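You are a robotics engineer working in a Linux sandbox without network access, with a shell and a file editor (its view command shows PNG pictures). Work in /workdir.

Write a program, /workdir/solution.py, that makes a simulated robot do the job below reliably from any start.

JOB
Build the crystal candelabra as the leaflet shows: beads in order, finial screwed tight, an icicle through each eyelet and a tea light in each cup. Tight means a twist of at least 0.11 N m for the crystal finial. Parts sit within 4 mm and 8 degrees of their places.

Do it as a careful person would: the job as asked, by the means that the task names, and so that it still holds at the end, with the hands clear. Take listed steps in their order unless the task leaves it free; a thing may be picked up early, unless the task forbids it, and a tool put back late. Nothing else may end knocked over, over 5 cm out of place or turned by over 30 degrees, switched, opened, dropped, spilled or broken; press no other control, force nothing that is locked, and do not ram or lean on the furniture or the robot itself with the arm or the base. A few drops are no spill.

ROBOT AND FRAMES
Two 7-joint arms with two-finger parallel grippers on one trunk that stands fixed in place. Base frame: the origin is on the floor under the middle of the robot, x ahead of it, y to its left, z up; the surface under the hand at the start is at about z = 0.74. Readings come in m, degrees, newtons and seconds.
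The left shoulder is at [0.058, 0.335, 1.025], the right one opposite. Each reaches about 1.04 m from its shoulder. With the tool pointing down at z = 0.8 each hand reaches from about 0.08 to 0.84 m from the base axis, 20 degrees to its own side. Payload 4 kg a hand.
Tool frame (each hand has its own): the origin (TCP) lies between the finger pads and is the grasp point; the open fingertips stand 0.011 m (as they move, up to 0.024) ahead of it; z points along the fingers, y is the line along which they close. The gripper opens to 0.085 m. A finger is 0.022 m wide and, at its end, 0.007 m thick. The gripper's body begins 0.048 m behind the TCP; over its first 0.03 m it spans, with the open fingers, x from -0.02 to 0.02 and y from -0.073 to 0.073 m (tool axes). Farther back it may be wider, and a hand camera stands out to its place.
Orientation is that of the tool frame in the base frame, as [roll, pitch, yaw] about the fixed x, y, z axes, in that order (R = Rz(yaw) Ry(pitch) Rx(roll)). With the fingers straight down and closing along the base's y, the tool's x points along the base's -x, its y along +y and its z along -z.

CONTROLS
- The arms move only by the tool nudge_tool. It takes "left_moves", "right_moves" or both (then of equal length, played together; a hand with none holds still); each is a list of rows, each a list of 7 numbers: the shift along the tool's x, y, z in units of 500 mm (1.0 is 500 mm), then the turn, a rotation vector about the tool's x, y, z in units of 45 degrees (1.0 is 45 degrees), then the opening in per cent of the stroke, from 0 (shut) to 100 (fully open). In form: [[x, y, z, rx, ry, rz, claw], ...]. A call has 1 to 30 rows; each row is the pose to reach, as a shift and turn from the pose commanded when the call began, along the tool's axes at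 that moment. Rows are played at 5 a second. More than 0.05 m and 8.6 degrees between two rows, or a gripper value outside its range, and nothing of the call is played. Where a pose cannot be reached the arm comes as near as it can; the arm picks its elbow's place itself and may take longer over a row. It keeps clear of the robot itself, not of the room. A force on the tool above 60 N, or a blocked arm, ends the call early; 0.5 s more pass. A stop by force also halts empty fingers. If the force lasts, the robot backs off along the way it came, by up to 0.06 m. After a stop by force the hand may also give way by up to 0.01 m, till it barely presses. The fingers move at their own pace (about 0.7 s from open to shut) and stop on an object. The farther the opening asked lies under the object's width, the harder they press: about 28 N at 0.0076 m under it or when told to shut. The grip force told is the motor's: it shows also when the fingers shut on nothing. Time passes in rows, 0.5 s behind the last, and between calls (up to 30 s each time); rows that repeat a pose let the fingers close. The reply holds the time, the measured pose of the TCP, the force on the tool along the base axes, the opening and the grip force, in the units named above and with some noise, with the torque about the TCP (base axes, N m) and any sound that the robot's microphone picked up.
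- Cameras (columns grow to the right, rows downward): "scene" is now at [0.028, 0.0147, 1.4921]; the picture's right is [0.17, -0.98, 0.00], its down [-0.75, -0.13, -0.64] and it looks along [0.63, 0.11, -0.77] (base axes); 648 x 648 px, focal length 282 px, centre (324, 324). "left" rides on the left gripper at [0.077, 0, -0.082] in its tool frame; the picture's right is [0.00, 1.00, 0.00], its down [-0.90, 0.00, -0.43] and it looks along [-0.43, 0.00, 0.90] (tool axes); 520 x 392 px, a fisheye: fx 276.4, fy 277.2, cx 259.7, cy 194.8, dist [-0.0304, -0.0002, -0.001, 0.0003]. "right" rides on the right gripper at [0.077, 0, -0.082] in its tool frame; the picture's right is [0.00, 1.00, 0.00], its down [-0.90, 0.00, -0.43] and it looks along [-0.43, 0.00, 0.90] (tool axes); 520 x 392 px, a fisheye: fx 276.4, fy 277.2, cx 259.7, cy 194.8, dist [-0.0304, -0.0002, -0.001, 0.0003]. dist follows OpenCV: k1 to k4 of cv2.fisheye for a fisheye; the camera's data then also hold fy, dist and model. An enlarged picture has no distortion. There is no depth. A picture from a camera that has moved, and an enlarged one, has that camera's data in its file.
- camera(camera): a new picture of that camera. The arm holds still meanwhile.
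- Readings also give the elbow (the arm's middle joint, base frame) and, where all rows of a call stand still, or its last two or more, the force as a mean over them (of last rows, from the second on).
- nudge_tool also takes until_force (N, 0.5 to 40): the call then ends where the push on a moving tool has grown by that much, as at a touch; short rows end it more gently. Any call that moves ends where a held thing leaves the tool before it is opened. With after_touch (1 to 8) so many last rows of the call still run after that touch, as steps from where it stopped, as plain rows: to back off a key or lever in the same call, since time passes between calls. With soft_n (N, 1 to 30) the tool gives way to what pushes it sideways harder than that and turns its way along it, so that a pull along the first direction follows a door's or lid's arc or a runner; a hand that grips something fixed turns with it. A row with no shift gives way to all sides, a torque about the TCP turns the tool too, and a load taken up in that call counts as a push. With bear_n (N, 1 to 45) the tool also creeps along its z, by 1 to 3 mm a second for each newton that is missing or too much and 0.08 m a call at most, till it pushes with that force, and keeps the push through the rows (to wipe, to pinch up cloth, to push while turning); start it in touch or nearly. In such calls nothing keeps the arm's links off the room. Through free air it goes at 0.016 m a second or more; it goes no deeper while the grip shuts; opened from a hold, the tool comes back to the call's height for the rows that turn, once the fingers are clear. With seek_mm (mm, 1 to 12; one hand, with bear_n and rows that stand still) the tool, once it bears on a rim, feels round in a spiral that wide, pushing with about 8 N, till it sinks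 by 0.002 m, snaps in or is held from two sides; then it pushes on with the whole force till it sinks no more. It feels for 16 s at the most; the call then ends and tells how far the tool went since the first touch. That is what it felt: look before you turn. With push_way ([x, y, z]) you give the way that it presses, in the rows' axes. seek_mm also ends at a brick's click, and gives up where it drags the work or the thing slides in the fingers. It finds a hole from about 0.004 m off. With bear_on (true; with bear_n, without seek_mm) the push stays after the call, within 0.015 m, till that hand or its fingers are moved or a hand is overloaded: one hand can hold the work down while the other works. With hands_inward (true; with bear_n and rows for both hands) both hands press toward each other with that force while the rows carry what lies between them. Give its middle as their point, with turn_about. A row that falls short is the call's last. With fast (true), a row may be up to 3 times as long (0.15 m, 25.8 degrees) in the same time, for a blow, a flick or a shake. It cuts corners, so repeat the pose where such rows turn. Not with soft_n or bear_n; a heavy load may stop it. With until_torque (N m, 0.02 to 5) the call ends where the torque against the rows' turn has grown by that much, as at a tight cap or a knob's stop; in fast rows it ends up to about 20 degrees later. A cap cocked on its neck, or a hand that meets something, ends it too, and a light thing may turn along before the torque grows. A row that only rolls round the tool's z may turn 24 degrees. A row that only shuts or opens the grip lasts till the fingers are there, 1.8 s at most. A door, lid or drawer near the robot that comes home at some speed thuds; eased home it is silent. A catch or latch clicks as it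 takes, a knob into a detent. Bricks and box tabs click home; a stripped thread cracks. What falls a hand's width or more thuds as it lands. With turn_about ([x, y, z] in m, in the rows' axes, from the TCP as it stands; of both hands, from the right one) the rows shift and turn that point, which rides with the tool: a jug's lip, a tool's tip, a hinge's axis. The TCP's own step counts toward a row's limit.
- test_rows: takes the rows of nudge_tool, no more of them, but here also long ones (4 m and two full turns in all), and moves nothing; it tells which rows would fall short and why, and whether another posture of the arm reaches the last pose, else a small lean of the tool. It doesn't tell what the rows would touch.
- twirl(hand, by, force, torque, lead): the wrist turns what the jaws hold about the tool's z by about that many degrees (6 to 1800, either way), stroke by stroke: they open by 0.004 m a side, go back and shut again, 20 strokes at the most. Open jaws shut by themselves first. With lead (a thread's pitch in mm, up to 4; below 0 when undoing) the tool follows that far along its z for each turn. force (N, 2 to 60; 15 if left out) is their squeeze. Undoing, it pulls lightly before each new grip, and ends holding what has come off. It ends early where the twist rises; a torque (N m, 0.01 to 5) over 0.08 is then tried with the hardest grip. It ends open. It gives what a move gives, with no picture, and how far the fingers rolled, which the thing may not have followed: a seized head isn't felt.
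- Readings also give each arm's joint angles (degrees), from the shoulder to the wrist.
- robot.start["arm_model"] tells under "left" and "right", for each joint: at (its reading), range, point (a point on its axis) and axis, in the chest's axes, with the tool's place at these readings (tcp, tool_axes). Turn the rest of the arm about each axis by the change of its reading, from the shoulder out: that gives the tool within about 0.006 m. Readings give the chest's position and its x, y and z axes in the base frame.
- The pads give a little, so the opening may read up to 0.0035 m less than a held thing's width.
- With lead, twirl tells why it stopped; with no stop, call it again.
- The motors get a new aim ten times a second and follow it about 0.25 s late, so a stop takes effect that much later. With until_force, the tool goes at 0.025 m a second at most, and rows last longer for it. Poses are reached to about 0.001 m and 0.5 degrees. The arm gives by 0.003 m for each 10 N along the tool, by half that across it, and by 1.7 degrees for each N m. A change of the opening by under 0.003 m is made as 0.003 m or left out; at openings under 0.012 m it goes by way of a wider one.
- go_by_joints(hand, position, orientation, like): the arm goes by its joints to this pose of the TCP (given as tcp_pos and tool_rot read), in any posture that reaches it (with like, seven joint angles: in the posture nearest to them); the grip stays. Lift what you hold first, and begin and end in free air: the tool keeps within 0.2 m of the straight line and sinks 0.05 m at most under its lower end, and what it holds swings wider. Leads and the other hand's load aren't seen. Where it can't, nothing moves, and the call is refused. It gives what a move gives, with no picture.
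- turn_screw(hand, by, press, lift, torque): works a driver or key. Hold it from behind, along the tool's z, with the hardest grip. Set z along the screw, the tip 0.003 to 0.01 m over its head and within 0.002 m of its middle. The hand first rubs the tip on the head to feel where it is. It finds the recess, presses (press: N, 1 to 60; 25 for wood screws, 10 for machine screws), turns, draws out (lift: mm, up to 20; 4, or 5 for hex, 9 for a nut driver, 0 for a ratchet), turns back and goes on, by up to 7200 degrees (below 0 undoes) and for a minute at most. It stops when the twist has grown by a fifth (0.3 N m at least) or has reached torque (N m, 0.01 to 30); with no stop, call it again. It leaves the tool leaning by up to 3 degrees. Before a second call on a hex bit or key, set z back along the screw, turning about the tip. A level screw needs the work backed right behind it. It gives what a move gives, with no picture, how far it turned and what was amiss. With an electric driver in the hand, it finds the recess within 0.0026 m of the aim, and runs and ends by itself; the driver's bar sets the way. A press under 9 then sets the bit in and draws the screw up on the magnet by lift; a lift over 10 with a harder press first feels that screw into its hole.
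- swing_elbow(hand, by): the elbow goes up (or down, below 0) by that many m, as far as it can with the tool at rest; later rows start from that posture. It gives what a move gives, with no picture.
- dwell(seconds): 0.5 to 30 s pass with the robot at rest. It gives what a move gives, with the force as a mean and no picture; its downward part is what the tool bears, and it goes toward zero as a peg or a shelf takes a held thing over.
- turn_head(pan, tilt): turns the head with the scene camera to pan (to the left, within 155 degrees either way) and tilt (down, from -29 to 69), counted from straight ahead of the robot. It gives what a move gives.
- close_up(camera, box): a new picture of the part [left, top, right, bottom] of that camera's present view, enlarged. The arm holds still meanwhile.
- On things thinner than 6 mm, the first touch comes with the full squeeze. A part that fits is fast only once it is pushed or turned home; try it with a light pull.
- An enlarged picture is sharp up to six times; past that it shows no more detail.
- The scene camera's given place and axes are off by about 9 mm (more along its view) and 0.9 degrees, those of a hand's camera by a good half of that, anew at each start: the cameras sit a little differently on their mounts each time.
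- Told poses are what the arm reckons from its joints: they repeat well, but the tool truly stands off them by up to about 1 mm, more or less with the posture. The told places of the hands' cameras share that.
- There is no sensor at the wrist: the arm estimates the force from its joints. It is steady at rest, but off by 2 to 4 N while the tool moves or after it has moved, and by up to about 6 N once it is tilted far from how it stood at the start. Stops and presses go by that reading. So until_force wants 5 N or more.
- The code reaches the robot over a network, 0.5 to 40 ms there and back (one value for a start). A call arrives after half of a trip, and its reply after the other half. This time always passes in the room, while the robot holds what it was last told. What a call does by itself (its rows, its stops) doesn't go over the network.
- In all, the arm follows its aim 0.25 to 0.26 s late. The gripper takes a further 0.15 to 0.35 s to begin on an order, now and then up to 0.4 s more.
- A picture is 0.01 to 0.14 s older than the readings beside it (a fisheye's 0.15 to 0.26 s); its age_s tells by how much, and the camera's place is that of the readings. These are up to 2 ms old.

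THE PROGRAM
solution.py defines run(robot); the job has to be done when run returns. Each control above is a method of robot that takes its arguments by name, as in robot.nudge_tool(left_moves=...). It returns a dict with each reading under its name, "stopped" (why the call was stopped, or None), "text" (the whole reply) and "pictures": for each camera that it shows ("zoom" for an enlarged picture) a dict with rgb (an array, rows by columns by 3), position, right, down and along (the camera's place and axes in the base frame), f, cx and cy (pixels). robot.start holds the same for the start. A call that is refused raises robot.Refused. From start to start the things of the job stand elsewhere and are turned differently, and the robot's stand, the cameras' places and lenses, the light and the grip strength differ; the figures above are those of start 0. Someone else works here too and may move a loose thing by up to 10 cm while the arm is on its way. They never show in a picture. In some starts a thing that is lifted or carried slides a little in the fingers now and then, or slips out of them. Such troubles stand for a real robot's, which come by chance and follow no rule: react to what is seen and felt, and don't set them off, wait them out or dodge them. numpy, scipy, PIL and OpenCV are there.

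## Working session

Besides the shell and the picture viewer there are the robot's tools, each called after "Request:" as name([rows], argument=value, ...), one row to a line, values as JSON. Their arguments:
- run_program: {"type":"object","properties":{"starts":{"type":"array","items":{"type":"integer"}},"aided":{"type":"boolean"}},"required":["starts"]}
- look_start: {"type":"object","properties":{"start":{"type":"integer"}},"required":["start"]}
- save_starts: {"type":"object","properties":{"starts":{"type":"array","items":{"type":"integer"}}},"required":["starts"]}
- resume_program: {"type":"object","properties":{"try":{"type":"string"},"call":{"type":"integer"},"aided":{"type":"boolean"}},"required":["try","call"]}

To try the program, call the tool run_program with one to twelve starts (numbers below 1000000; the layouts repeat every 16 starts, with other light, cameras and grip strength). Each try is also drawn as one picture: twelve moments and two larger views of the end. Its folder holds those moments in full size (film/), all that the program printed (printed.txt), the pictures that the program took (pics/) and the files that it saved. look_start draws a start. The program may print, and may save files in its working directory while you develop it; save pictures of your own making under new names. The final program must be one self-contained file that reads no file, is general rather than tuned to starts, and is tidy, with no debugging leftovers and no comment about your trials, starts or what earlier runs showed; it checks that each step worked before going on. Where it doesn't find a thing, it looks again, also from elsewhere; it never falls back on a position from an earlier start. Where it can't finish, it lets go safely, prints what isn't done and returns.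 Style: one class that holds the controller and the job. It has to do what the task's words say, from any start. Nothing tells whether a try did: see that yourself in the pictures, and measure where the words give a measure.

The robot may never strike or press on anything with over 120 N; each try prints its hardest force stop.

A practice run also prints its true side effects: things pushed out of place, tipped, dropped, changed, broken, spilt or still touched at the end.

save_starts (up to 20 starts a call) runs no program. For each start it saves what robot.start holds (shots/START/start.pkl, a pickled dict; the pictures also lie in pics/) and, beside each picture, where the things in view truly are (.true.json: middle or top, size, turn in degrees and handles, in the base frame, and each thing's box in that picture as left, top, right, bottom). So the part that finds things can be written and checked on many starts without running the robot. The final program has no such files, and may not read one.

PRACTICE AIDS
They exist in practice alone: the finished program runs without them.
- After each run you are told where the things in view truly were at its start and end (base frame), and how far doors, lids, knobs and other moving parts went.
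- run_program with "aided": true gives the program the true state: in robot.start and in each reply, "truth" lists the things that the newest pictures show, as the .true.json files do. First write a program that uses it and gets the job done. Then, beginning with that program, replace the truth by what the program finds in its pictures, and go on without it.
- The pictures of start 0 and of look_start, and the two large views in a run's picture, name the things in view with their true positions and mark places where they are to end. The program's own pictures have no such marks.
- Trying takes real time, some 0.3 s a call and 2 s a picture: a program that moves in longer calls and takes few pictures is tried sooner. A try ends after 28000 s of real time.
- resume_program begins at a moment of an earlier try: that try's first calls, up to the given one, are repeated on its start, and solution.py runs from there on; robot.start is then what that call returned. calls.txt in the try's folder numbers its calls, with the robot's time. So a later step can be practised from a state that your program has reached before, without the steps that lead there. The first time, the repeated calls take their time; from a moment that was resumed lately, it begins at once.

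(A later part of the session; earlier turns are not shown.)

```bash
cd /workdir && cat src/c_vision.py src/c_wsearch.py
```

```text
# ------------------------------------------------------------------------ vision
# A view is an undistorted picture with its camera's pose and the hands that were in it.

def project(view, points):
    lens = np.array([[view.f, 0, view.centre[0]], [0, view.f, view.centre[1]], [0, 0, 1]]) @ inverse(view.T)[:3]
    points = np.asarray(points)
    if not points.size:
        return points[..., :2]
    scaled = cv2.transform(points.reshape(1, -1, 3), lens).reshape(points.shape)
    return scaled[..., :2] / np.maximum(scaled[..., 2:], 1e-6)


def sample(view, points, blur=0):
    """The colours at which points are seen; blur is a step in a pyramid of blurs."""
    if blur not in view.blurred:
        view.blurred[blur] = cv2.GaussianBlur(view.rgb, (0, 0), 0.8 * 1.5 ** blur)[::1 + blur // 2, ::1 + blur // 2].copy()
    pixels = (project(view, points) / (1 + blur // 2)).astype(np.float32)
    colours = cv2.remap(view.blurred[blur], pixels, None, cv2.INTER_LINEAR, borderMode=cv2.BORDER_REPLICATE)
    return colours.astype(np.float32)


def in_picture(view, points, margin=3):
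    pixels = project(view, points)
    return ((pixels > margin) & (pixels < np.array(view.rgb.shape[1::-1]) - margin)).all(-1)


def behind_things(points, eye, things):
    hidden = np.zeros(len(points), bool)
    length = np.linalg.norm(eye - points, axis=1)
    rays = (eye - points) / length[:, None]
    for item in things:
        form = shape(item.kind)
        if not (np.linalg.norm(np.cross(middle(item) - points, rays), axis=1) < form.radius).any():
            continue
        starts, ways = apply(inverse(item.T), points), rays @ item.T[:3, :3]
        for solid in form.solids:
            enter, leave = cross_box(starts - solid.origin, ways, solid.low, solid.high)
            enter = np.maximum(enter, 0.5 * MM)
            hit = np.flatnonzero((leave > enter) & (enter < length) & ~hidden)
            if solid.section is not None and len(hit):
                steps = np.linspace(0, 1, int((leave - enter)[hit].max() / (1.2 * MM)) + 2)
                reach = enter[hit, None] + (leave - enter)[hit, None] * steps
                p = (starts[hit, None] - solid.origin + ways[hit, None] * reach[..., None]) * (4 / MM)
                rows, columns = (p[..., 2] + 1.5).astype(int), (np.hypot(p[..., 0], p[..., 1]) + 0.5).astype(int)
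                hit = hit[solid.section[rows, columns].any(1)]
            hidden[hit] = True
    return hidden


def behind_hands(points, eye, hands, margin=1.2 * MM):
    hidden = np.zeros(len(points), bool)
    for T, width in hands:
        starts, end = apply(inverse(T), points), apply(inverse(T), eye)
        boxes = hand_boxes(width)
        enter, leave = cross_box(starts, end - starts, boxes[:, 0].min(0) - margin, boxes[:, 1].max(0) + margin)
        if not ((leave > np.maximum(enter, 0)) & (enter < 1)).any():
            continue
        for low, high in boxes:
            if np.linalg.norm(end - np.clip(end, low, high)) > 12 * MM:
                enter, leave = cross_box(starts, end - starts, low - margin, high + margin)
                hidden |= (leave > np.maximum(enter, 0)) & (enter < 1)
    return hidden


def outline(item, eye):
    """Points on the edges that a thing shows to an eye, and the direction across each."""
    edges = shape(item.kind).edges
    toward = apply(inverse(item.T), eye) - edges[:, :3]
    first, second = (edges[:, 6:9] * toward).sum(1) > 0, (edges[:, 9:12] * toward).sum(1) > 0
    edges = edges[(first != second) | (first + edges[:, 12] > 1)]
    points = apply(item.T, edges[:, :3])
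    across = np.cross(edges[:, 3:6] @ item.T[:3, :3].T, unit(eye - points))
    keep = (np.linalg.norm(across, axis=1) > 0.35) & (~behind_things(points, eye, [item]) | (edges[:, 12] > 1))
    return points[keep], unit(across[keep])


def seen_outline(item, view, others=(), near=None):
    eye = view.T[:3, 3]
    points, across = outline(item, eye)
    keep = in_picture(view, points)
    if near is not None:
        keep &= np.linalg.norm(points - near[0], axis=1) < near[1]
    points, across = points[keep], across[keep]
    keep = ~behind_hands(points, eye, view.hands) & ~behind_things(points, eye, [*others, *view.held])
    return points[keep], across[keep]


def find_edges(view, points, across, slack):
    """How far across each point the picture's edge lies, and how clear it is (0 to 1)."""
    rays = points - view.T[:3, 3]
    pixel = np.linalg.norm(rays, axis=1).mean() / view.f
    step = max(slack / 4, 0.7 * pixel)
    count = int(np.ceil(2.2 * slack / step)) + 2
    offsets = np.arange(-count, count + 1) * step
    blur = int(np.clip(np.log(0.7 * step / pixel / 0.8) / np.log(1.5), 0, 6))
    along = np.cross(across, unit(rays)) * max(0.5 * MM, 1.5 * step)
    line = points[:, None] + across[:, None] * offsets[:, None]
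    strips = np.stack([np.sqrt(sample(view, line + k * along[:, None], blur) + 8) for k in (-1, 0, 1)])
    mean = strips.mean(0)
    slope = np.linalg.norm(mean[:, 2:] - mean[:, :-2], axis=2)
    strength = np.maximum(slope - 0.25 * np.linalg.norm(strips[2] - strips[0], axis=2)[:, 1:-1], 0)
    left, centre, right = slope[:, :-2], slope[:, 1:-1], slope[:, 2:]
    clear = strength[:, 1:-1] ** 2 / (strength[:, 1:-1] ** 2 + 0.45 ** 2) * ((centre >= left) & (centre > right))
    place = offsets[2:-2] + step * np.clip((right - left) / (2 * (2 * centre - left - right) + 1e-6), -0.5, 0.5)
    best = np.argmax(clear * np.exp(-0.5 * (place / slack) ** 2), axis=1)
    rows = np.arange(len(points))
    return place[rows, best], clear[rows, best]


def leeway(shift, degrees, R=np.eye(3)):
    """The stiffness of a guess that may be off by so much along and about the axes R."""
    axes = np.kron(np.eye(2), R)
    return axes @ np.diag(np.r_[np.ones(3) / shift, np.ones(3) / np.radians(degrees)] ** 2) @ axes.T


FREE, UPRIGHT = leeway(10 * MM, 20), leeway([10 * MM, 10 * MM, MM], [0.001, 0.001, 20])


def fit(item, views, others=(), slack=2 * MM, finest=0.4 * MM, stiffness=FREE, near=None):
    """Moves a thing onto the edges in the views; its score is the share of them that is found."""
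    result = thing(item.kind, item.T.copy())
    moved = np.zeros(6)
    rounds = max(1, int(np.ceil(np.log(slack / finest) / np.log(1.35))))
    for width in [slack, *np.geomspace(slack, finest, rounds + 1), finest]:
        centre, rows, misses, weights = middle(result), [], [], []
        for view in views:
            points, across = seen_outline(result, view, others, near)
            if len(points) > 5:
                miss, clear = find_edges(view, points, across, width)
                rows.append(np.c_[across, np.cross(points - centre, across)])
                misses.append(miss)
                weights.append(clear)
        if not rows:
            result.score, result.support = 0.0, 0.0
            return result
        rows, misses, weights = np.vstack(rows), np.concatenate(misses), np.concatenate(weights)
        change = np.zeros(6)
        for _ in range(4):
            agree = weights * np.exp(-0.5 * ((misses - rows @ change) / width) ** 2)
            weighted = rows.T * agree / (2 * width) ** 2
            change = np.linalg.solve(weighted @ rows + stiffness, weighted @ misses - stiffness @ moved)
        moved += change
        result.T = shifted(turned(result.T, turn(change[3:]), centre), change[:3])
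    result.score, result.support = agree.mean(), agree.sum()
    return result


def fisheye_rays(picture, pixels):
    flat = (pixels + 0.5 - [picture["cx"], picture["cy"]]) / [picture["f"], picture["fy"]]
    bent = theta = np.linalg.norm(flat, axis=1)
    for _ in range(6):
        theta = bent / np.polyval([*picture["dist"][::-1], 1], theta ** 2)
    return np.c_[unit(flat) * np.sin(theta)[:, None], np.cos(theta)]


def fisheye_pixels(picture, local):
    theta = np.arctan2(np.linalg.norm(local[..., :2], axis=-1), local[..., 2])
    bent = theta * np.polyval([*picture["dist"][::-1], 1], theta ** 2)
    return unit(local[..., :2]) * bent[..., None] * [picture["f"], picture["fy"]] + [picture["cx"], picture["cy"]]


def told_pose(picture):
    axes = np.c_[picture["right"], picture["down"], picture["along"]]
    return pose(picture["position"], Rotation.from_matrix(axes).as_matrix())


def mounting_error(pictures):
    """The pose of a hand camera in its told frame that makes rays to the same spots meet, and those spots."""
    sift, matcher = cv2.SIFT_create(1500, contrastThreshold=0.02), cv2.BFMatcher()
    told = np.array([told_pose(picture) for picture in pictures])
    rays, marks, pairs = [], [], []
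    for picture in pictures:
        grey = cv2.resize(cv2.cvtColor(picture["rgb"], cv2.COLOR_RGB2GRAY), None, fx=2, fy=2,
                          interpolation=cv2.INTER_CUBIC)
        spots, described = sift.detectAndCompute(grey, None)
        small = [i for i, spot in enumerate(spots) if spot.size < 24]
        rays.append(fisheye_rays(picture, np.array([spots[i].pt for i in small]) / 2 - 0.375))
        marks.append(described[small])
    for i, j in combinations(range(len(pictures)), 2):
        if np.linalg.norm(told[i, :3, 3] - told[j, :3, 3]) > 0.03:
            pairs += [(i, j, *rays[i][a.queryIdx], *rays[j][a.trainIdx])
                      for a, b in matcher.knnMatch(marks[i], marks[j], k=2) if a.distance < 0.75 * b.distance]

    def meeting(error, pairs):
        cameras = told @ pose(error[:3], turn(error[3:]))
        one, two = cameras[pairs[:, 0].astype(int)], cameras[pairs[:, 1].astype(int)]
        a = np.einsum("nij,nj->ni", one[:, :3, :3], pairs[:, 2:5])
        b = np.einsum("nij,nj->ni", two[:, :3, :3], pairs[:, 5:8])
        between, normal = two[:, :3, 3] - one[:, :3, 3], np.cross(a, b)
        ta, tb = np.cross(between, a), np.cross(between, b)
        miss = (between * normal).sum(1) / np.sqrt((ta ** 2).sum(1) + (tb ** 2).sum(1))
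        depth = np.minimum((ta * normal).sum(1), (tb * normal).sum(1)) / ((normal ** 2).sum(1) + 1e-12)
        reach = (tb * normal).sum(1) / ((normal ** 2).sum(1) + 1e-12)
        return miss, depth, one[:, :3, 3] + reach[:, None] * a, np.linalg.norm(normal, axis=1)

    pairs, error = np.array(pairs), np.zeros(6)
    miss, depth, _, _ = meeting(error, pairs)
    pairs = pairs[(np.abs(miss) < 0.06) & (depth > 0.18) & (depth < 2)]
    for spread in (0.01, 0.003, 0.001):
        error = least_squares(lambda e: meeting(e, pairs)[0] / spread, error, loss="cauchy", x_scale=0.01).x
    miss, _, spots, parallax = meeting(error, pairs)
    return pose(error[:3], turn(error[3:])), spots[(np.abs(miss) < 0.002) & (parallax > 0.15)]


def top_view(view, frame, xs, ys, blur=0):
    """The picture laid onto the x-y plane of a frame, and where it holds anything."""
    grid = (frame[:3, 3] + xs[:, None] * frame[:3, 0] + ys[:, None, None] * frame[:3, 1]).astype(np.float32)
    coarse = grid[2::5, 2::5]
    free = ~behind_hands(coarse.reshape(-1, 3), view.T[:3, 3], view.hands, 3 * MM).reshape(coarse.shape[:2])
    free = cv2.resize((free & in_picture(view, coarse, 6)).astype(np.uint8), grid.shape[1::-1])
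    return sample(view, grid, blur), free > 0


def warmth(rgb):
    """Near 0 for grey and white, about 0.25 for wood, below 0 for teal."""
    return (rgb[..., 0] - rgb[..., 2]) / (rgb[..., 0] + rgb[..., 2] + 10)



def mat_in(view):
    """The pose of the dark rectangle that has wood all round it, or None."""
    step, best = 4 * MM, (0.0, None)
    xs, ys = np.arange(0.1, 1.1, step), np.arange(-0.9, 0.9, step)
    inner = np.round(2 * MAT[::-1] / step).astype(int)
    template = np.pad(np.pad(np.zeros(inner - 14), 7, constant_values=-1), 7, constant_values=1).astype(np.float32)
    template[template < 0] *= (template > 0).sum() / (template < 0).sum()
    for yaw in np.arange(-30, 30.1, 1.0):
        frame = pose(UP * MAT_TOP, about_z(yaw))
        rgb = sample(view, apply(frame, np.stack([*np.meshgrid(xs, ys), np.zeros((len(ys), len(xs)))], axis=-1)))
        contrast = cv2.matchTemplate(warmth(rgb), template, cv2.TM_CCORR) / (template > 0).sum()
        _, score, _, corner = cv2.minMaxLoc(contrast)
        if score > best[0]:
            centre = np.array([xs[0], ys[0]]) + step * (corner + (np.array(template.shape[::-1]) - 1) / 2)
            best = (score, frame @ pose([*centre, 0]))
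    return best[1] if best[0] > 0.07 else None


# ------------------------------------------------------------------------ search

CELL, LAYER = 2 * MM, 4 * MM
XS, YS = np.arange(-0.26, 0.32, CELL), np.arange(-0.58, 0.62, CELL)
# The tilts at which each kind comes to rest: the usual ones, and those after a fall.
RESTS = {"icicle rack": (0,), "cup rack": (0,), "base": (0,), "crown": (0,), "light": (0, 20), "bead": (90,),
         "cup": (0, 30, 50, 67), "foot": (0, 20), "spacer": (0, 25), "finial": (90,), "ball": (90,), "icicle": ()}
FALLEN = {"foot": (126, 180), "spacer": (90,), "cup": (90, 160, 180), "light": (70, 90, 110), "finial": (0, 70, 110),
          "crown": (0,), "icicle": (86,)}
EITHER_END = ("bead", "ball", "spacer")
ROUND = {"bead": 14 * MM, "ball": 19 * MM, "cup": 30 * MM}
YAWS = {"crown": np.arange(0, 90, 6), "base": np.arange(0, 90, 3), "icicle rack": (-3, 0, 3), "cup rack": (-2, 0, 2)}
TEAL = ("bead", "icicle")


def edge_layers(views, frame):
    """For level planes from the table up: the edge directions that the views agree on."""
    heights = TABLE_TOP + LAYER * np.arange(17)
    sums = np.zeros((len(heights), len(YS), len(XS), 3), np.float32)
    plane = pose([*frame[:2, 3], MAT_TOP + 15 * MM], frame[:3, :3])
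    for view in views:
        eye = apply(inverse(plane), view.T[:3, 3])
        corners = (np.array(list(product((0, view.rgb.shape[1]), (0, view.rgb.shape[0])))) - view.centre) / view.f
        rays = np.c_[corners, np.ones(4)] @ (plane[:3, :3].T @ view.T[:3, :3]).T
        spots = eye[:2] + rays[:, :2] * eye[2] / np.maximum(-rays[:, 2:], 0.3)
        low = np.max([spots.min(0), eye[:2] - 1.3 * eye[2], [XS[0] - 0.03, YS[0] - 0.03]], axis=0)
        high = np.min([spots.max(0), eye[:2] + 1.3 * eye[2], [XS[-1] + 0.03, YS[-1] + 0.03]], axis=0)
        if (high - low).min() < 0.02:
            continue
        us, vs = np.arange(low[0], high[0], MM), np.arange(low[1], high[1], MM)
        rgb, valid = top_view(view, plane, us, vs, blur=1)
        dx, dy = (cv2.Sobel(np.sqrt(rgb + 8), -1, *order) / 8 for order in ((1, 0), (0, 1)))
        tensor = [cv2.transform(part, np.ones((1, 3))) for part in (dx * dx - dy * dy, 2 * dx * dy, dx * dx + dy * dy)]
        tensor = cv2.GaussianBlur(cv2.merge(tensor), (0, 0), 1)
        steep = eye[2] ** 2 / (eye[2] ** 2 + (us - eye[0]) ** 2 + (vs[:, None] - eye[1]) ** 2)
        field = np.dstack([tensor[..., :2] / (tensor[..., 2:] + 0.2 ** 2), np.ones(valid.shape)])
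        field = (field * (valid * steep ** 3)[..., None]).astype(np.float32)
        for total, height in zip(sums, heights):
            scale = 1 - (height - plane[2, 3]) / eye[2]
            corner = (eye[:2] + scale * (low - eye[:2]) - [XS[0], YS[0]]) / CELL
            start = np.clip(corner, 0, total.shape[1::-1]).astype(int)
            part = total[start[1]:start[1] + len(vs), start[0]:start[0] + len(us)]
            if part.size:
                part += cv2.warpAffine(field, np.c_[np.eye(2) * scale * MM / CELL, corner - start], part.shape[1::-1])
        view.blurred.clear()
    return np.moveaxis(sums[..., :2] / (sums[..., 2:] + 0.05), -1, 1).copy()


@lru_cache(None)
def template(kind, tilt, yaw):
    """A pose at rest on the origin, and for its edges from above: cell, layer and direction."""
    form, R = shape(kind), about_z(yaw) @ about_y(tilt)
    T = pose(-np.r_[(R @ form.centre)[:2], (form.edges[:, :3] @ R[2]).min()], R)
    points, across = outline(thing(kind, T), UP * 0.4)
    low = np.flatnonzero(points[:, 2] < 14.4 * LAYER)
    chosen = np.random.default_rng(0).permutation(low)[:60]
    twice = 2 * np.arctan2(across[chosen, 1], across[chosen, 0])
    return T, np.round(points[chosen] / [CELL, CELL, LAYER]).astype(int), np.c_[np.cos(twice), np.sin(twice)]


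def guesses(layers, frame, kind, tilt):
    """Likely poses of a kind at one tilt in edge layers, the likeliest first."""
    best, winner, options = np.zeros(layers.shape[2:], np.float32), np.zeros(layers.shape[2:], int), []
    for floor in (2,) if kind in BLOCKS else (0, 2):
        step = 360 if tilt in (0, 180) else 45 if tilt < 30 or kind in ("bead", "ball") else 15
        for yaw in YAWS.get(kind, range(0, 360, step)):
            T, cells, ways = template(kind, tilt, yaw)
            score = np.zeros_like(best)
            for (i, j, k), way in zip(cells, ways):
                if abs(i) < len(XS) and abs(j) < len(YS):
                    target = score[max(0, -j):len(YS) - max(0, j), max(0, -i):len(XS) - max(0, i)]
                    for layer, weight in zip(layers[k + floor], way / len(ways)):
                        cv2.scaleAdd(layer[max(0, j):len(YS) + min(0, j), max(0, i):len(XS) + min(0, i)],
                                     weight, target, target)
            winner[score > best] = len(options)
            np.maximum(best, score, out=best)
            options.append(shifted(T, UP * (TABLE_TOP + floor * LAYER - frame[2, 3])))
    rows, columns = np.nonzero((best == cv2.dilate(best, np.ones((13, 13)))) & (best > 0.15))
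    order = np.argsort(-best[rows, columns])[:40]
    return [thing(kind, frame @ shifted(options[winner[j, i]], [XS[i], YS[j], 0]))
            for j, i in zip(rows[order], columns[order])]


def best_views(views, item, count):
    """The pictures of a thing from up to count places, steep ones first and well apart."""
    centre, radius, places = middle(item), shape(item.kind).radius, {}
    probes = centre + 0.6 * radius * np.array([[0, 0, 0], [1, 0, 0], [-1, 0, 0], [0, 1, 0], [0, -1, 0]])
    for view in views:
        seen = in_picture(view, probes)
        if seen.any():
            seen &= ~behind_hands(probes, view.T[:3, 3], view.hands)
            place = places.setdefault(tuple(np.round(view.T[:3, 3], 2)), SimpleNamespace(views=[], seen=False))
            place.views.append(view)
            place.seen |= seen
    ways = {eye: unit(eye - centre) for eye, place in places.items() if place.seen.sum() >= 3}
    chosen = []
    while ways and len(chosen) < count:
        eye = max(ways, key=lambda eye: min([30, *(angle(ways[eye], way) for _, way in chosen)]) - 0.5 * angle(ways[eye], UP))
        chosen.append((eye, ways.pop(eye)))
    return [view for eye, _ in chosen for view in places[eye].views]


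def tealness(item, views):
    """How teal a thing's outside looks: near 0 for grey, about 0.4 for the teal crystal."""
    cloud = shape(item.kind).cloud
    points = apply(item.T, cloud[cloud[:, 2] > 0.75 * shape(item.kind).height] if item.kind == "icicle" else cloud)
    points = (points + points.mean(0)) / 2
    colours = [sample(view, points[None], 1)[0][in_picture(view, points)] for view in views]
    colours = np.vstack([np.zeros((1, 3)), *colours])
    return float(np.median(-warmth(colours)))


def around_of(item, things, gap=0.06):
    """The other things that stand near enough to hide some of a thing."""
    return [other for other in things if other is not item and other.kind != "mat"
            and np.linalg.norm((middle(other) - middle(item))[:2]) < shape(other.kind).radius + shape(item.kind).radius + gap]


def find_axis(item, views, others):
    """Refits a thing with a round outline, starting from the directions of its axis that fit best."""
    pivot, tried = UP * ROUND[item.kind], []
    for tilt in range(0, 91, 15):
        for yaw in np.linspace(0, 360, max(1, round(22 * np.sin(np.radians(tilt)))), endpoint=False):
            R = about_z(yaw) @ about_y(tilt)
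            tried.append(thing(item.kind, pose(apply(item.T, pivot) - R @ pivot, R)))
    tried.sort(key=lambda guess: -merit(guess, views, others, 0.8 * MM))
    fits = [fit(guess, views, others, MM, 0.5 * MM) for guess in tried[:4] + [item]]
    return max(fits, key=lambda found: merit(found, views, others, 0.5 * MM))


def merit(item, views, others, slack):
    """How many more of a thing's edge points meet an edge than would by chance."""
    total = 0.0
    for view in views:
        points, across = seen_outline(item, view, others)
        if len(points):
            miss, clear = find_edges(view, points, across, slack)
            total += (clear * np.exp(-0.5 * (miss / slack) ** 2) - 0.35).sum()
    return total


def floor_under(points, mat, rim=2 * MM):
    """The height of the mat or the table under points."""
    return np.where((np.abs(apply(inverse(mat), points)[..., :2]) < MAT + rim).all(-1), MAT_TOP, TABLE_TOP)


def hovering(item, mat):
    """How far a thing is over the mat or the table; the mat's edge is given the benefit of the doubt."""
    points = cloud_of([item])[1:]
    return np.clip(0, *((points[:, 2] - floor_under(points, mat, rim)).min() for rim in (3 * MM, -3 * MM)))


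def settled(item, mat):
    """A thing that was seen to be nearly on the mat, the table or its rack, set right on it."""
    gap = hovering(item, mat) - 8 * MM * (item.kind == "icicle" and tilt_of(item) < 30)
    return thing(item.kind, shifted(item.T, -UP * gap * (abs(gap) < 4.5 * MM)))


def overlaps(item, things, margin):
    """Whether a thing's middle lies in another, seen from above."""
    for other in things:
        offset = apply(inverse(other.T), middle(item))
        if other.kind == "leaflet":
            if offset[0] > -8 * MM and abs(offset[1]) < BLOCKS["leaflet"][1][1] * MM:
                return True
        elif other.kind in BLOCKS or other.kind == "base":
            cloud = shape(other.kind).cloud
            if ((offset > cloud.min(0) - margin) & (offset < cloud.max(0) + margin))[:2].all():
                return True
        elif (np.linalg.norm((middle(other) - middle(item))[:2]) < 0.75 * shape(other.kind).width + margin
              and abs(middle(other)[2] - middle(item)[2]) < 0.05):
            return True
    return False


def search(views, layers, mat, wanted, known):
    """Finds up to the wanted number of each kind, resting on the table and apart from the known things."""
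    found = []
    for postures, tries, least in ((RESTS, 3, 0.55), (RESTS, 8, 0.47), (FALLEN, 4, 0.52)):
        for kind, tilts in postures.items():
            missing, fits = wanted.get(kind, 0) - sum(item.kind == kind for item in found), []
            for tilt in tilts if missing else ():
                fresh = (guess for guess in guesses(layers, mat, kind, tilt)
                         if not overlaps(guess, known + found, 2 * MM))
                for guess in islice(fresh, missing + tries):
                    seen = best_views(views, guess, 4)
                    if sum(item.score > 0.72 for item in fits) >= missing:
                        break
                    if not seen or (tealness(guess, seen) > 0.12) != (kind in TEAL):
                        continue
                    item = fit(guess, seen, around_of(guess, known + found, 0.02), 2.5 * MM, 0.7 * MM)
                    if item.score > least and item.support > 60 and abs(hovering(item, mat)) < 4.5 * MM:
                        rivals = [other for other in fits if overlaps(item, [other], 0)]
                        if all(item.score > other.score for other in rivals):
                            fits = [other for other in fits if not any(other is rival for rival in rivals)] + [item]
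            found += sorted(fits, key=lambda item: -item.score)[:missing]
    for i, item in enumerate(found):
        if item.kind in ROUND:
            found[i] = find_axis(item, best_views(views, item, 3), around_of(item, known + found, 0.02))
    return [settled(stood_up(item) if tilt_of(item) < 7 and item.kind != "crown" else item, mat) for item in found]


def icicles_in(rack, views):
    """The icicles that hang in their rack."""
    found = []
    for x in (-63, -21, 21, 63):
        guess = thing("icicle", rack.T @ pose(np.array([x, 0, 8]) * MM))
        seen = best_views(views, guess, 4)
        if tealness(guess, seen) > 0.12:
            found.append(fit(guess, seen, [rack], stiffness=leeway([3 * MM, 3 * MM, 1e-5], 0.001)))
    return found


def leaflet_in(points, mat, views):
    """The leaning leaflet behind the mat, from points in space, in a list that is empty if there is none."""
    lean = np.radians(30)
    x, y, z = apply(inverse(mat), points).T
    keep = (x > MAT[0]) & (x < 0.45) & (np.abs(y + 0.05) < 0.42) & (z > 0.012) & (z < 0.27)
    foot, y = (x - (z + MAT_TOP - TABLE_TOP) * np.tan(lean))[keep], y[keep]
    if len(y) < 60:
        return []
    line = [np.median(foot), 0]
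    for spread in (0.01, 0.002):
        line = least_squares(lambda q: (foot - q[0] - q[1] * y) / spread, line, loss="cauchy").x
    y = y[np.abs(foot - line[0] - line[1] * y) < 3 * MM]
    centre = np.percentile(y, [0.5, 99.5]).mean()
    R = about_z(-np.degrees(np.arctan(line[1]))) @ turn([0, lean, 0])
    T = mat @ pose([line[0] + line[1] * centre, centre, TABLE_TOP - MAT_TOP], R)
    return [fit(thing("leaflet", T), views, (), 8 * MM, 2 * MM, leeway([0.002, 0.03, 0.002], [0.1, 0.1, 0.5], T[:3, :3]))]
```

```bash
cd /workdir && cat src/d_arm.py; cat dev/full.py dev/sm.py dev/ed.py dev/build.sh dev/mo.py dev/devbot.py dev/tr.py
```

```text
# -------------------------------------------------------------------------- arms

SIDE, OTHER = {"left": 1, "right": -1}, {"left": "right", "right": "left"}
DOWN = np.diag([-1.0, 1.0, -1.0])
CAMERA = pose((0.077, 0, -0.082), about_y(-25.5) @ about_z(90))
STROKE = 0.085
UPPER_ARM, FOREARM, WRIST = 0.4208, 0.3143, 0.3095
CORNERS = np.array(list(product((False, True), repeat=3)))
ELBOW_TO_LEFT = np.radians(8)


def tool_turn(azimuth, lean=0.0):
    """Fingers down with the camera facing this azimuth, then leaned that way."""
    return about_z(azimuth) @ about_y(-lean) @ DOWN


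def tilt_and_yaw(R):
    tilt = swing(-UP, R[:, 2])
    return turn_vector(tilt), heading(tilt.T @ R @ DOWN)


def shoulder(hand):
    return np.array([0.06, 0.333 * SIDE[hand], 1.025])


def posture(hand, tools):
    """Stretch, elbow and joint angles of an arm for tool poses, its elbow up."""
    side, z, y = SIDE[hand], tools[..., :3, 2], tools[..., :3, 1]
    line = tools[..., :3, 3] - WRIST * z - shoulder(hand)
    stretch, way = np.linalg.norm(line, axis=-1, keepdims=True), unit(line)
    length = np.clip(stretch, 0.12, UPPER_ARM + FOREARM - MM)
    along = (UPPER_ARM ** 2 - FOREARM ** 2 + length ** 2) / (2 * length)
    left = unit(np.cross(UP, way))
    out = np.cos(ELBOW_TO_LEFT) * np.cross(way, left) + np.sin(ELBOW_TO_LEFT) * left
    upper = along * way + np.sqrt(UPPER_ARM ** 2 - along ** 2) * out
    fore = unit(length * way - upper)
    hinge2, hinge4, hinge6 = unit(np.cross(UP, upper)), unit(np.cross(upper, fore)), unit(np.cross(fore, z))

    def between(a, b, axis):
        return np.degrees(np.arctan2((np.cross(a, b) * axis).sum(-1), (a * b).sum(-1)))

    joints = [side * between(hinge2, np.array([0, 1, 0]), UP), between(UP, upper, hinge2),
              side * between(hinge2, hinge4, unit(upper)), between(upper, fore, hinge4),
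              side * between(hinge4, hinge6, fore), between(fore, z, hinge6), side * between(-hinge6, y, z)]
    return SimpleNamespace(stretch=stretch[..., 0], elbow=shoulder(hand) + upper, joints=joints,
                           ahead=(upper * np.cross(left, UP)).sum(-1))


def ease(hand, tools):
    """How far the arm is from its limits, in degrees or the like; below 0 it is beyond them."""
    arm = posture(hand, tools)
    return np.min([(0.722 - arm.stretch) * 500, (arm.stretch - 0.26) * 500, (arm.ahead - 0.03) * 200,
                   150 - np.abs(arm.joints[4]), 111 - arm.joints[5], arm.joints[5] - 15], axis=0)


def glide(start, goal, step=0.04, wind=None):
    """Poses along a straight line; wind is the turn about the vertical, else the shortest."""
    (tilt0, yaw0), (tilt1, yaw1) = tilt_and_yaw(start[:3, :3]), tilt_and_yaw(goal[:3, :3])
    wind = wrap(yaw1 - yaw0) if wind is None else wind
    shift = goal[:3, 3] - start[:3, 3]
    sweep = np.hypot(wind, np.degrees(np.linalg.norm(tilt1 - tilt0)))
    count = max(1, int(np.ceil(max(np.linalg.norm(shift) / step, sweep / 7))))
    return [pose(start[:3, 3] + s * shift, turn(tilt0 + s * (tilt1 - tilt0)) @ tool_turn(yaw0 + s * wind))
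            for s in np.arange(1, count + 1) / count]


def gap_to(T, boxes, cloud, enough=0.04):
    """The least gap between boxes on the tool and a cloud, up to enough; below 0 if a point is inside."""
    local, gap = cv2.transform(cloud[None], inverse(T)[:3]), enough
    local = local[:, cv2.inRange(local, boxes[:, 0].min(0) - gap, boxes[:, 1].max(0) + gap)[0] > 0]
    for low, high in boxes if local.size else ():
        near = cv2.inRange(local, low - gap, high + gap)[0] > 0
        if near.any():
            over = np.maximum(low - local[0, near], local[0, near] - high)
            gap = min(gap, (np.linalg.norm(np.maximum(over, 0), axis=1) + np.minimum(over.max(1), 0)).min())
    return gap


def box_corners(boxes):
    return np.where(CORNERS, boxes[:, None, 1], boxes[:, None, 0]).reshape(-1, 3)


def strain(hand, tools, usable):
    """What it costs an arm to work at the usable ones of these poses; infinite where it cannot."""
    lean, roll = np.degrees(np.arccos(np.clip(-tools[..., 2, 2], -1, 1))), np.abs(tools[..., 2, 1])
    usable, cost = usable & (lean < 53) & (roll < 0.42), (lean / 40) ** 2 + 3 * roll
    spare = np.minimum(ease(hand, tools[usable]), 158 - np.abs(posture(hand, tools[usable]).joints[6]))
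    cost[usable] += np.where(spare > 1, 2 * np.exp(-np.abs(spare) / 12), np.inf)
    return np.where(usable, cost, np.inf)


def way_out(T, rise):
    """From a grip: the pose straight above it, and the one drawn back along the fingers from there."""
    lifted = shifted(T, UP * rise)
    return lifted, lifted @ pose((0, 0, -0.06))


# ------------------------------------------------------------------------- grips

# The width between the pads, the band of a part's height that they press on, and how low they may reach.
BANDS = {"foot": (48.5, 0, 7, 1.5), "spacer": (27.6, 1, 9, 1.5), "bead": (32.5, 10.6, 17.4, 6),
         "ball": (42.8, 14.4, 23.6, 10), "crown": (26, 9, 18, 9.7), "finial": (26, 21, 31.5, 16),
         "icicle": (14.4, 49, 59, 49.5), "cup": (45, 22, 35, 20), "light": (37.8, 1, 18, 11.5)}
PITCHES = (0, 12, -12, 24, -24, 36, -36, 45, -45, 60, -60, 75, -75, 90, -90)
GAPE, NARROW, SQUEEZE, RELEASE = 14 * MM, 8 * MM, 5.5 * MM, 9 * MM


def girth(kind):
    return BANDS[kind][0] * MM


@lru_cache(None)
def padded_hand(width):
    """The hand's boxes with a margin all round, but for the tips of the pads."""
    margin = np.full((len(hand_boxes(width)), 3), 2.5 * MM)
    margin[:2], margin[2:4] = (0, 1.5 * MM, 0), 1.5 * MM
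    return hand_boxes(width) + np.stack([-margin, margin], axis=1)


@lru_cache(None)
def grips(kind):
    """Tool poses in a part's frame, with their cost and the length of the part's axis that they leave free."""
    width, bottom, top, lowest = np.array(BANDS[kind]) * MM
    tip, boxes, found = fingertip(width), hand_boxes(width), []
    band = np.linspace(bottom, top, 30)[:, None] * UP
    for pitch, lift, aside in product(PITCHES, (0, -3.5, 3), either_way(10, 2.5)):
        R = about_y(pitch) @ DOWN
        corners = np.array([[-11 * MM, 0, tip], [11 * MM, 0, tip]]) @ R.T
        T = pose([aside * MM - corners[:, 0].mean(), 0, lowest + lift * MM - corners[:, 2].min()], R)
        x, _, z = apply(inverse(T), band).T
        inside = np.clip(np.minimum(11 * MM - np.abs(x), tip - z) / (3 * MM), 0, 1)
        hold = inside.mean() * max(1.0, (top - bottom) / (8 * MM))
        if hold > 0.28 and gap_to(T, boxes[4:], shape(kind).cloud) > 3 * MM:
            enter, leave = cross_box(inverse(T)[:3, 3], R[2], boxes[4:, 0] - 9 * MM, boxes[4:, 1] + 9 * MM)
            cost = 2 * max(0.0, 1 - hold) + abs(inside @ x) / inside.sum() / (15 * MM) + abs(pitch) / 90 + abs(lift) / 20
            found.append(SimpleNamespace(T=T, pitch=pitch, lift=lift, cost=cost,
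                                         free=enter[leave > enter].min(initial=1.0)))
    return found


def spins(kind, T, step=15):
    """The poses in which a part is the same as at T."""
    if kind != "crown":
        T = pose(T[:3, 3], about_z(np.degrees(np.arctan2(T[1, 2], T[0, 2]))) @ about_y(angle(T[:3, 2], UP)))
    return np.array([T @ pose(R=about_z(yaw)) for yaw in range(0, 360, 90 if kind == "crown" else step)])


def upturned(item):
    return item.T @ pose(UP * shape(item.kind).height, about_y(180))


def rise_of(item):
    """How far a part is lifted straight up: an icicle has to leave its rack."""
    return 0.056 if item.kind == "icicle" and tilt_of(item) < 30 else 0.02


def centred(kind, grip):
    """A part's pose in the tool frame once the pads have pushed it into their middle."""
    band = apply(grip, UP * np.mean(BANDS[kind][1:3]) * MM)
    grip = turned(grip, swing(grip[:3, 2], grip[:3, 2] * [1, 0, 1]), band)
    return shifted(grip, -band * [0, 1, 0])


def cheapest(options, costs, extra, limit):
    """The option whose cost and extra cost together are the least under a limit, and that sum."""
    best = None
    for i in np.argsort(costs):
        if costs[i] >= limit - 0.05:
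            break
        total = costs[i] + extra(options[i])
        if total < limit:
            best, limit = options[i], total
    return best, limit


class Trouble(Exception):
    """A step did not go as meant; the job looks again and tries anew."""

from vt import *
import inspect,io
_fit=core.fit
class Full(Dev):
    KEEP=('mat','scenery','built','loose','mount','parked','opening','held','surveys','lens','offered','tried','screwed','tight')
    def __init__(s,robot):
        super().__init__(robot); s.ims=[]; s.labels=[]; s.pics=[]; s.sheetno=0
        def fit2(item,views,others=(),*a,**k):
            r=_fit(item,views,others,*a,**k); who=inspect.stack(0)[1].function
            if who in('measure','take','check_grip','find_seat','confirm','refit'):
                R=s.tool(s.held.hand)[:3,:3] if who=='check_grip' else np.eye(3)
                d=R.T@(middle(r)-middle(item))*1e3; w=R.T@np.degrees(turn_vector(r.T[:3,:3]@item.T[:3,:3].T))
                s.log(f'  fit {who} {item.kind} {r.score:.2f} n{r.support/max(r.score,.01):.0f} d{d.round(1)} w{w.round(1)}'+(' slid' if who=='check_grip' and a else ''))
                if who=='check_grip' and a and r.score<=s.last+.08: return r
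                s.last=r.score
                near=k.get('near'); crop=(near[0],near[1]) if near else (middle(r),shape(r.kind).radius*1.15+.006)
                for v in views[:2] if who!='refit' or r.score>.35 else []:
                    s.ims.append(draw(v,[r],others,size=260,crop=crop)); s.labels.append(f'{s.n} {who} {r.score:.2f}'); v.blurred={}
                s.pics.append(dict(n=s.n,who=who,item=item.T.copy(),kind=item.kind,res=r.T.copy(),others=[(o.kind,o.T.copy()) for o in others],views=[slimj(v) for v in views[:2]],a=a,k=k))
            return r
        core.fit=fit2; core.print=s.say
    def say(s,*a): s.log('PRINT',*a)
    def call(s,name,**k):
        r=super().call(name,**k)
        if r.get('heard'): s.log('HEARD',r['heard'])
        return r
    def flush(s,name):
        if s.ims: sheet(s.ims,6,f's{s.sheetno:02d}_{name}.jpg',s.labels); pickle.dump(s.pics,open(f's{s.sheetno:02d}.pkl','wb')); s.sheetno+=1
        s.ims=[]; s.labels=[]; s.pics=[]
    def make_out(s,views,spots):
        pickle.dump(dict(views=[slimj(v) for v in views],spots=spots,mat=s.mat,scenery=s.scenery,built=s.built,loose=s.loose),open(f'scan{s.surveys}.pkl','wb'))
        super().make_out(views,spots); s.log('world',' '.join(f'{i.kind}{np.round(middle(i)[:2],3).tolist()}'+(f'@{tilt(i):.0f}' if tilt(i)>1 else '') for i in s.loose+s.parts()[:1]),'missing',dict(s.missing()))
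    def take(s,item,goals,entry,plan):
        s.log('take',item.kind,middle(item).round(3),f'tilt {tilt(item):.0f}','seat' if entry else 'aside',plan.hand,plan.grip.pitch,f'{plan.cost:.1f}')
        p=super().take(item,goals,entry,plan); lean=lambda T:angle(T[:3,2],-UP)
        s.log(' took',p and f'pitch {p.grip.pitch} lift {p.grip.lift} lean {lean(p.pick):.0f},{lean(p.place):.0f} drop {p.drop*1e3:.0f} w {s.state[p.hand+"_grip_width"]} F {s.state[p.hand+"_gripper_force"]}'); return p
    def lower(s,goal,start):
        r=super().lower(goal,start); h=s.held.hand; s.log(f' lower left {r*1e3:.1f} off',((s.tool(h)[:2,3]-goal[:2,3])*1e3).round(1),s.state[h+'_force']); return r
    def stroke(s,hand,T,deg):
        r=super().stroke(hand,T,deg); S=s.state; s.log(f' stroke {s.screwed} twist {r:.2f}',S[hand+'_tcp_pos'],s.trace[-2][3][hand+'_force'],s.trace[-2][3][hand+'_grip_width'],S[hand+'_joint angles'][::6]); return r
    def screw_tight(s):
        pickle.dump({k:getattr(s,k) for k in s.KEEP},open(f'ck{s.n}.pkl','wb')); s.log('STEP screw')
        try: super().screw_tight()
        finally: s.flush('screw')
    def build(s,step):
        pickle.dump({k:getattr(s,k) for k in s.KEEP},open(f'ck{s.n}.pkl','wb')); s.log('STEP',len(s.built),step.kind,f'real {time.time()-s.t0:.0f} cpu {time.process_time():.0f}')
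        try: super().build(step)
        finally: s.flush(step.kind)
def slimj(v):
    d=dict(vars(v)); d['blurred']={}; d['rgb']=cv2.imencode('.jpg',v.rgb,[1,97])[1]; return d
def go(robot,ck=None,cls=Full):
    c=cls(robot)
    try:
        if ck:
            vars(c).update(pickle.load(open(ck,'rb'))); rec=c.recover; c.recover=lambda:setattr(c,'recover',rec)
        c.run()
    except Exception: c.log(traceback.format_exc())
    finally: c.flush('end'); c.dump(); print('built',len(c.built)-1,'calls',c.n)
# compact summary of runs: python dev/sm.py 018 [start]
import sys,glob,re
for d in sorted(glob.glob(f'/workdir/runs/{sys.argv[1]}_start{sys.argv[2] if len(sys.argv)>2 else "*"}')):
    print('==',d.split('/')[-1]); L=open(d+'/log.txt').read().split('\n'); step=''; tw=[]
    for l in L:
        if ' STEP ' in l: step=' '.join(l.split()[3:5]); continue
        m=re.search(r'fit (\w+) (\w+) ([\d.]+) n(\d+) d\[(.*?)\] w\[(.*?)\]',l)
        if m:
            dd=[abs(float(x)) for x in m[5].split()]; w=[abs(float(x)) for x in m[6].split()]
            if m[1]!='refit' and (float(m[3])<.45 or max(dd[:2])>2.8 or dd[2]>3.5 or m[1]!='measure' and max(w)>4.5) and 'slid' not in l: print(step,'|',re.sub(' +',' ',l))
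        elif 'lower left' in l:
            if float(l.split()[4])>(2 if 'finial' not in step else 7.5): print(step,'|',l)
        elif ' stroke ' in l: tw.append((int(l.split()[3]),float(l.split()[5])))
        elif ' take ' in l:
            if 'aside' in l and 'finial' not in l: print(step,'|',re.sub(' +',' ',l))
        elif ' took ' in l:
            if 'None' in l: print(step,'|',l)
        elif ' world ' in l: 
            if 'missing {}' not in l: print(l[:14],l[l.index('missing'):])
        elif 'STOP' in l and 'finial' in step: pass
        elif l: print(step,'|',l[:130])
    if tw: print('  twist',max([t for a,t in tw if a<2100]+[0]),tw[-4:])
def sub(f,a,b,n=1):
    s=open(f).read(); assert s.count(a)>=1,(f,a)
    if n==1: assert s.count(a)==1,(f,a,s.count(a))
    open(f,'w').write(s.replace(a,b))
def between(f,a,b,new):
    s=open(f).read(); i=s.index(a); j=s.index(b,i) if b else len(s); open(f,'w').write(s[:i]+new+s[j:])
A,B,C,W,D,E_,F=['src/'+x+'.py' for x in('a_geometry','b_shapes','c_vision','c_wsearch','d_arm','e_control','f_job')]
#!/bin/bash
cd /workdir; cat src/*.py > dev/core.py
# offline make_out on a saved scan: python dev/mo.py run scanN [worldname]
from vt import *
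def loadscan(run,n):
    D=pickle.load(open(f'/workdir/runs/{run}/scan{n}.pkl','rb')); s=int(run.split('start')[1])
    c=Candelabra(SimpleNamespace(start=pickle.load(open(f'/workdir/shots/{s%16}/start.pkl','rb'))))
    c.mat,c.scenery,c.loose=D['mat'],D['scenery'],D['loose']; c.built=dict(enumerate(D['built'])) if isinstance(D['built'],list) else D['built']
    return c,[fat(v) for v in D['views']],D['spots']
def tell(c): return ' '.join(f'{i.kind}{np.round(middle(i)[:2]*1e3).astype(int).tolist()}'.replace(' ','')+(f'@{tilt(i):.0f}' if tilt(i)>1 else '') for i in c.loose+c.parts()[:1] if i.kind!='icicle')+f' yaw {heading(c.built[0].T):.0f} missing {dict(c.missing())}'
if __name__=='__main__':
    c,V,X=loadscan(sys.argv[1],sys.argv[2]); t=time.time(); f0=core.fit
    import inspect
    def f(*a,**k):
        r=f0(*a,**k)
        if inspect.stack(0)[1].function=='refit': print('refit',r.kind,round(r.score,2),end='; ')
        return r
    core.fit=f; c.make_out(V,X); print(round(time.time()-t),tell(c))
    if len(sys.argv)>3: pickle.dump(dict(mat=c.mat,scenery=c.scenery,built=c.built,loose=c.loose),open(f'dev/world{sys.argv[3]}.pkl','wb'))
import pickle,time,numpy as np,cv2,traceback
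import core
from core import *
np.set_printoptions(suppress=True,precision=4,linewidth=200)
def slim(v):
    d=dict(vars(v)); d['blurred']={}; d['rgb']=cv2.imencode('.png',v.rgb)[1]; return d
def fat(d):
    d=dict(d); d['rgb']=cv2.imdecode(d['rgb'],cv2.IMREAD_COLOR); d['blurred']={}; d.setdefault('held',[]); return SimpleNamespace(**d)
class Dev(Candelabra):
    def __init__(s,robot):
        super().__init__(robot); s.n=0; s.trace=[]; s.logf=open('log.txt','w'); s.t0=time.time()
    def log(s,*a):
        print(f'[{s.n} {s.state["time_s"]:.0f}s]',*a,file=s.logf,flush=True)
    def call(s,name,**k):
        s.n+=1
        r=super().call(name,**k)
        s.trace.append((s.n,name,k,{a:b for a,b in r.items() if a not in('pictures','text')}))
        if r.get('stopped'): s.log('STOP',name,r['stopped'])
        return r
    def dump(s): pickle.dump(s.trace,open('trace.pkl','wb'))
import pickle,sys,numpy as np
tr=pickle.load(open(f'runs/{sys.argv[1]}/trace.pkl','rb')); h=sys.argv[2]
for n,name,k,r in tr:
    if int(sys.argv[3])<=n<=int(sys.argv[4]) and name!='close_up':
        print(n,name,r['time_s'],*[r.get(h+x) for x in('_tcp_pos','_tool_rot','_force','_torque','_grip_width','_gripper_force','_joint angles')],{a:b for a,b in r.items() if not a.startswith(('left','right','chest','head','time')) and b})
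```

```bash
cd /workdir && grep -n "" runs/018_start12/log.txt | sed -n '/STEP 8/,$p' | cut -c1-330 | head -50; ls runs/018_start3 runs/018_start12
```

```text
103:[521 578s] STEP 8 finial real 1117 cpu 75
104:[521 578s] take finial [ 0.569 -0.276  0.762] tilt 88 aside right 75 1.5
105:[525 585s]   fit measure finial 0.69 n276 d[ 0.1 -0.3 -0.1] w[0.5 4.3 0.3]
106:[528 590s]   fit take finial 0.77 n143 d[0.2 0.2 0. ] w[ 0.  -0.  -0.2]
107:[531 596s]  took pitch 75 lift 0 lean 17,13 drop 0 w 0.026 F 20.9
108:[534 602s]   fit check_grip finial 0.82 n102 d[0.  1.  0.4] w[0.1 1.2 0.3]
109:[534 602s]   fit check_grip finial 0.81 n104 d[-0.3  1.   0.9] w[0.1 0.8 0.3] slid
110:[536 606s]  lower left 0.1 off [ 0.4 -0.2] [-1.1, -1.1, 1.0]
111:[538 609s] take finial [ 0.572 -0.28   0.762] tilt 88 aside right -45 4.1
112:[543 624s]   fit measure finial 0.69 n272 d[-1.6 -0.8 -0.7] w[1.8 4.  0.1]
113:[546 632s]   fit take finial 0.82 n116 d[-0.5  0.1  0. ] w[ 0.  -0.   0.1]
114:[549 638s] STOP nudge_tool stopped in row 7 (right hand): the held thing left the tool; the commanded pose is now the measured one
115:[549 638s] PRINT Looking again: the finial slipped out
116:[652 697s]   fit refit base 0.66 n1212 d[ 0.7  0.4 -1.2] w[ 0.   0.  -0.1]
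117:[652 697s]   fit refit base 0.66 n1216 d[-0.1 -0.5 -1.2] w[ 0.   0.  -0.1]
118:[652 697s]   fit refit base 0.26 n815 d[-1.4  2.4  0.4] w[ 0.   0.  -0.1]
119:[652 697s]   fit refit base 0.16 n1244 d[-0.3 -0.6 -0. ] w[0.  0.  0.1]
120:[652 697s]   fit refit base 0.15 n1204 d[-0.2  1.9 -0.6] w[ 0.   0.  -0.2]
121:[652 697s]   fit refit crown 0.55 n6129 d[0.1 0.6 1.8] w[-0.  -0.   0.1]
122:[652 697s]   fit refit crown 0.52 n6167 d[0.2 0.1 1. ] w[-0.   0.   4.9]
123:[652 697s]   fit refit crown 0.55 n6096 d[0.1 0.5 1.7] w[-0.  -0.  -4.8]
124:[652 697s] world icicle[0.59, 0.106] icicle[0.632, 0.099] icicle[0.673, 0.093] icicle[0.715, 0.087] light[0.453, 0.279]@23 light[0.616, 0.17] cup[0.476, -0.015] cup[0.4, -0.105] cup[0.401, -0.363] cup[0.589, -0.402] finial[0.569, -0.258]@82 light[0.473, 0.195] light[0.455, 0.076] base[0.601, -0.012] missing {}
125:[652 697s] STEP 8 finial real 1338 cpu 97
126:[652 697s] take finial [ 0.569 -0.258  0.762] tilt 82 aside right -45 4.7
127:[658 727s]   fit measure finial 0.75 n246 d[-0.8  0.8 -0.8] w[-0.4 -0.8  0.7]
128:[661 732s]   fit take finial 0.85 n115 d[-0.5  0.4  0. ] w[-0.  -0.  -0.4]
129:[664 738s]  took pitch -45 lift -3.5 lean 38,45 drop 0 w 0.026 F 21.3
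130:[665 741s] STOP nudge_tool stopped in row 13 (right hand): the arm was blocked (upper arm on something outside); the commanded pose is now the measured one
131:[665 741s] PRINT Looking again: the right hand did not arrive (stopped in row 13 (right hand): the arm was blocked (upper arm on something outside); the commanded pose is now the measured one)
132:[765 820s]   fit refit base 0.60 n912 d[ 0.6 -0.5 -1.3] w[0.  0.  0.3]
133:[765 820s]   fit refit base 0.26 n793 d[-1.9  0.4 -1.6] w[-0.  0. -0.]
134:[765 820s]   fit refit base 0.14 n1054 d[-1.6 -0.7  0.2] w[-0.   0.   0.1]
135:[765 820s]   fit refit base 0.19 n971 d[-2.6 -1.9 -1.1] w[-0.  0. -0.]
136:[765 820s]   fit refit base 0.59 n906 d[ 0.4 -1.1 -1.3] w[0.  0.  0.1]
137:[765 820s]   fit refit crown 0.48 n3150 d[-0.8  0.4 -1.2] w[ 0.   0.  -0.3]
138:[765 820s]   fit refit crown 0.40 n3493 d[-0.1 -0.3 -1.1] w[0.  0.  3.3]
139:[765 820s]   fit refit crown 0.25 n3772 d[ 0.  -0.4 -0.4] w[ 0.   0.  -1.3]
140:[765 820s] world icicle[0.59, 0.105] icicle[0.632, 0.099] icicle[0.674, 0.093] icicle[0.715, 0.087] light[0.453, 0.279]@23 light[0.616, 0.17] light[0.473, 0.195] light[0.454, 0.076] cup[0.4, -0.363] cup[0.477, -0.016] cup[0.589, -0.402] cup[0.399, -0.105] finial[0.568, -0.259]@82 base[0.602, -0.012] missing {}
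141:[765 820s] STEP 8 finial real 1539 cpu 114
142:[765 820s] take finial [ 0.568 -0.259  0.762] tilt 82 aside right -45 5.7
143:[772 848s]   fit measure finial 0.73 n245 d[-0.9  0.4 -0.5] w[-0.6  1.6  1. ]
144:[775 853s]   fit take finial 0.83 n118 d[-0.3  0.6  0. ] w[-0.   0.  -0.6]
145:[778 859s]  took pitch -45 lift 0 lean 38,45 drop 0 w 0.026 F 21.3
146:[779 862s] STOP nudge_tool stopped in row 14 (right hand): the arm was blocked (upper arm on something outside); the commanded pose is now the measured one
147:[779 862s] PRINT Looking again: the right hand did not arrive (stopped in row 14 (right hand): the arm was blocked (upper arm on something outside); the commanded pose is now the measured one)
148:[780 862s] STOP nudge_tool stopped in row 1 (right hand): the arm was blocked (upper arm on something outside); the commanded pose is now the measured one
149:[780 862s] PRINT Looking again: the right hand did not arrive (stopped in row 1 (right hand): the arm was blocked (upper arm on something outside); the commanded pose is now the measured one)
150:[781 863s] STOP nudge_tool stopped in row 1 (right hand): the arm was blocked (upper arm on something outside); the commanded pose is now the measured one
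151:[781 863s] PRINT Looking again: the right hand did not arrive (stopped in row 1 (right hand): the arm was blocked (upper arm on something outside); the commanded pose is now the measured one)
152:[782 864s] STOP nudge_tool stopped in row 1 (right hand): the arm was blocked (upper arm on something outside); the commanded pose is now the measured one
runs/018_start12:
calls.txt
ck120.pkl
ck147.pkl
ck174.pkl
ck198.pkl
ck222.pkl
ck246.pkl
ck349.pkl
ck470.pkl
ck496.pkl
ck521.pkl
ck652.pkl
ck765.pkl
film
film.png
log.txt
pics
printed.txt
s00.pkl
s00_foot.jpg
s01.pkl
s01_bead.jpg
s02.pkl
s02_spacer.jpg
s03.pkl
s03_ball.jpg
s04.pkl
s04_spacer.jpg
s05.pkl
s05_crown.jpg
s06.pkl
s06_crown.jpg
s07.pkl
s07_crown.jpg
s08.pkl
s08_bead.jpg
s09.pkl
s09_finial.jpg
s10.pkl
s10_finial.jpg
s11.pkl
s11_finial.jpg
scan1.pkl
scan2.pkl
scan3.pkl
scan4.pkl
scan5.pkl
solution.py
trace.pkl

runs/018_start3:
calls.txt
ck119.pkl
ck145.pkl
ck247.pkl
ck363.pkl
ck475.pkl
ck501.pkl
ck602.pkl
ck627.pkl
ck742.pkl
film
film.png
log.txt
pics
printed.txt
s00.pkl
s00_foot.jpg
s01.pkl
s01_bead.jpg
s02.pkl
s02_bead.jpg
s03.pkl
s03_bead.jpg
s04.pkl
s04_bead.jpg
s05.pkl
s05_spacer.jpg
s06.pkl
s06_spacer.jpg
s07.pkl
s07_ball.jpg
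s08.pkl
s08_ball.jpg
scan1.pkl
scan2.pkl
scan3.pkl
scan4.pkl
scan5.pkl
scan6.pkl
scan7.pkl
solution.py
trace.pkl
```

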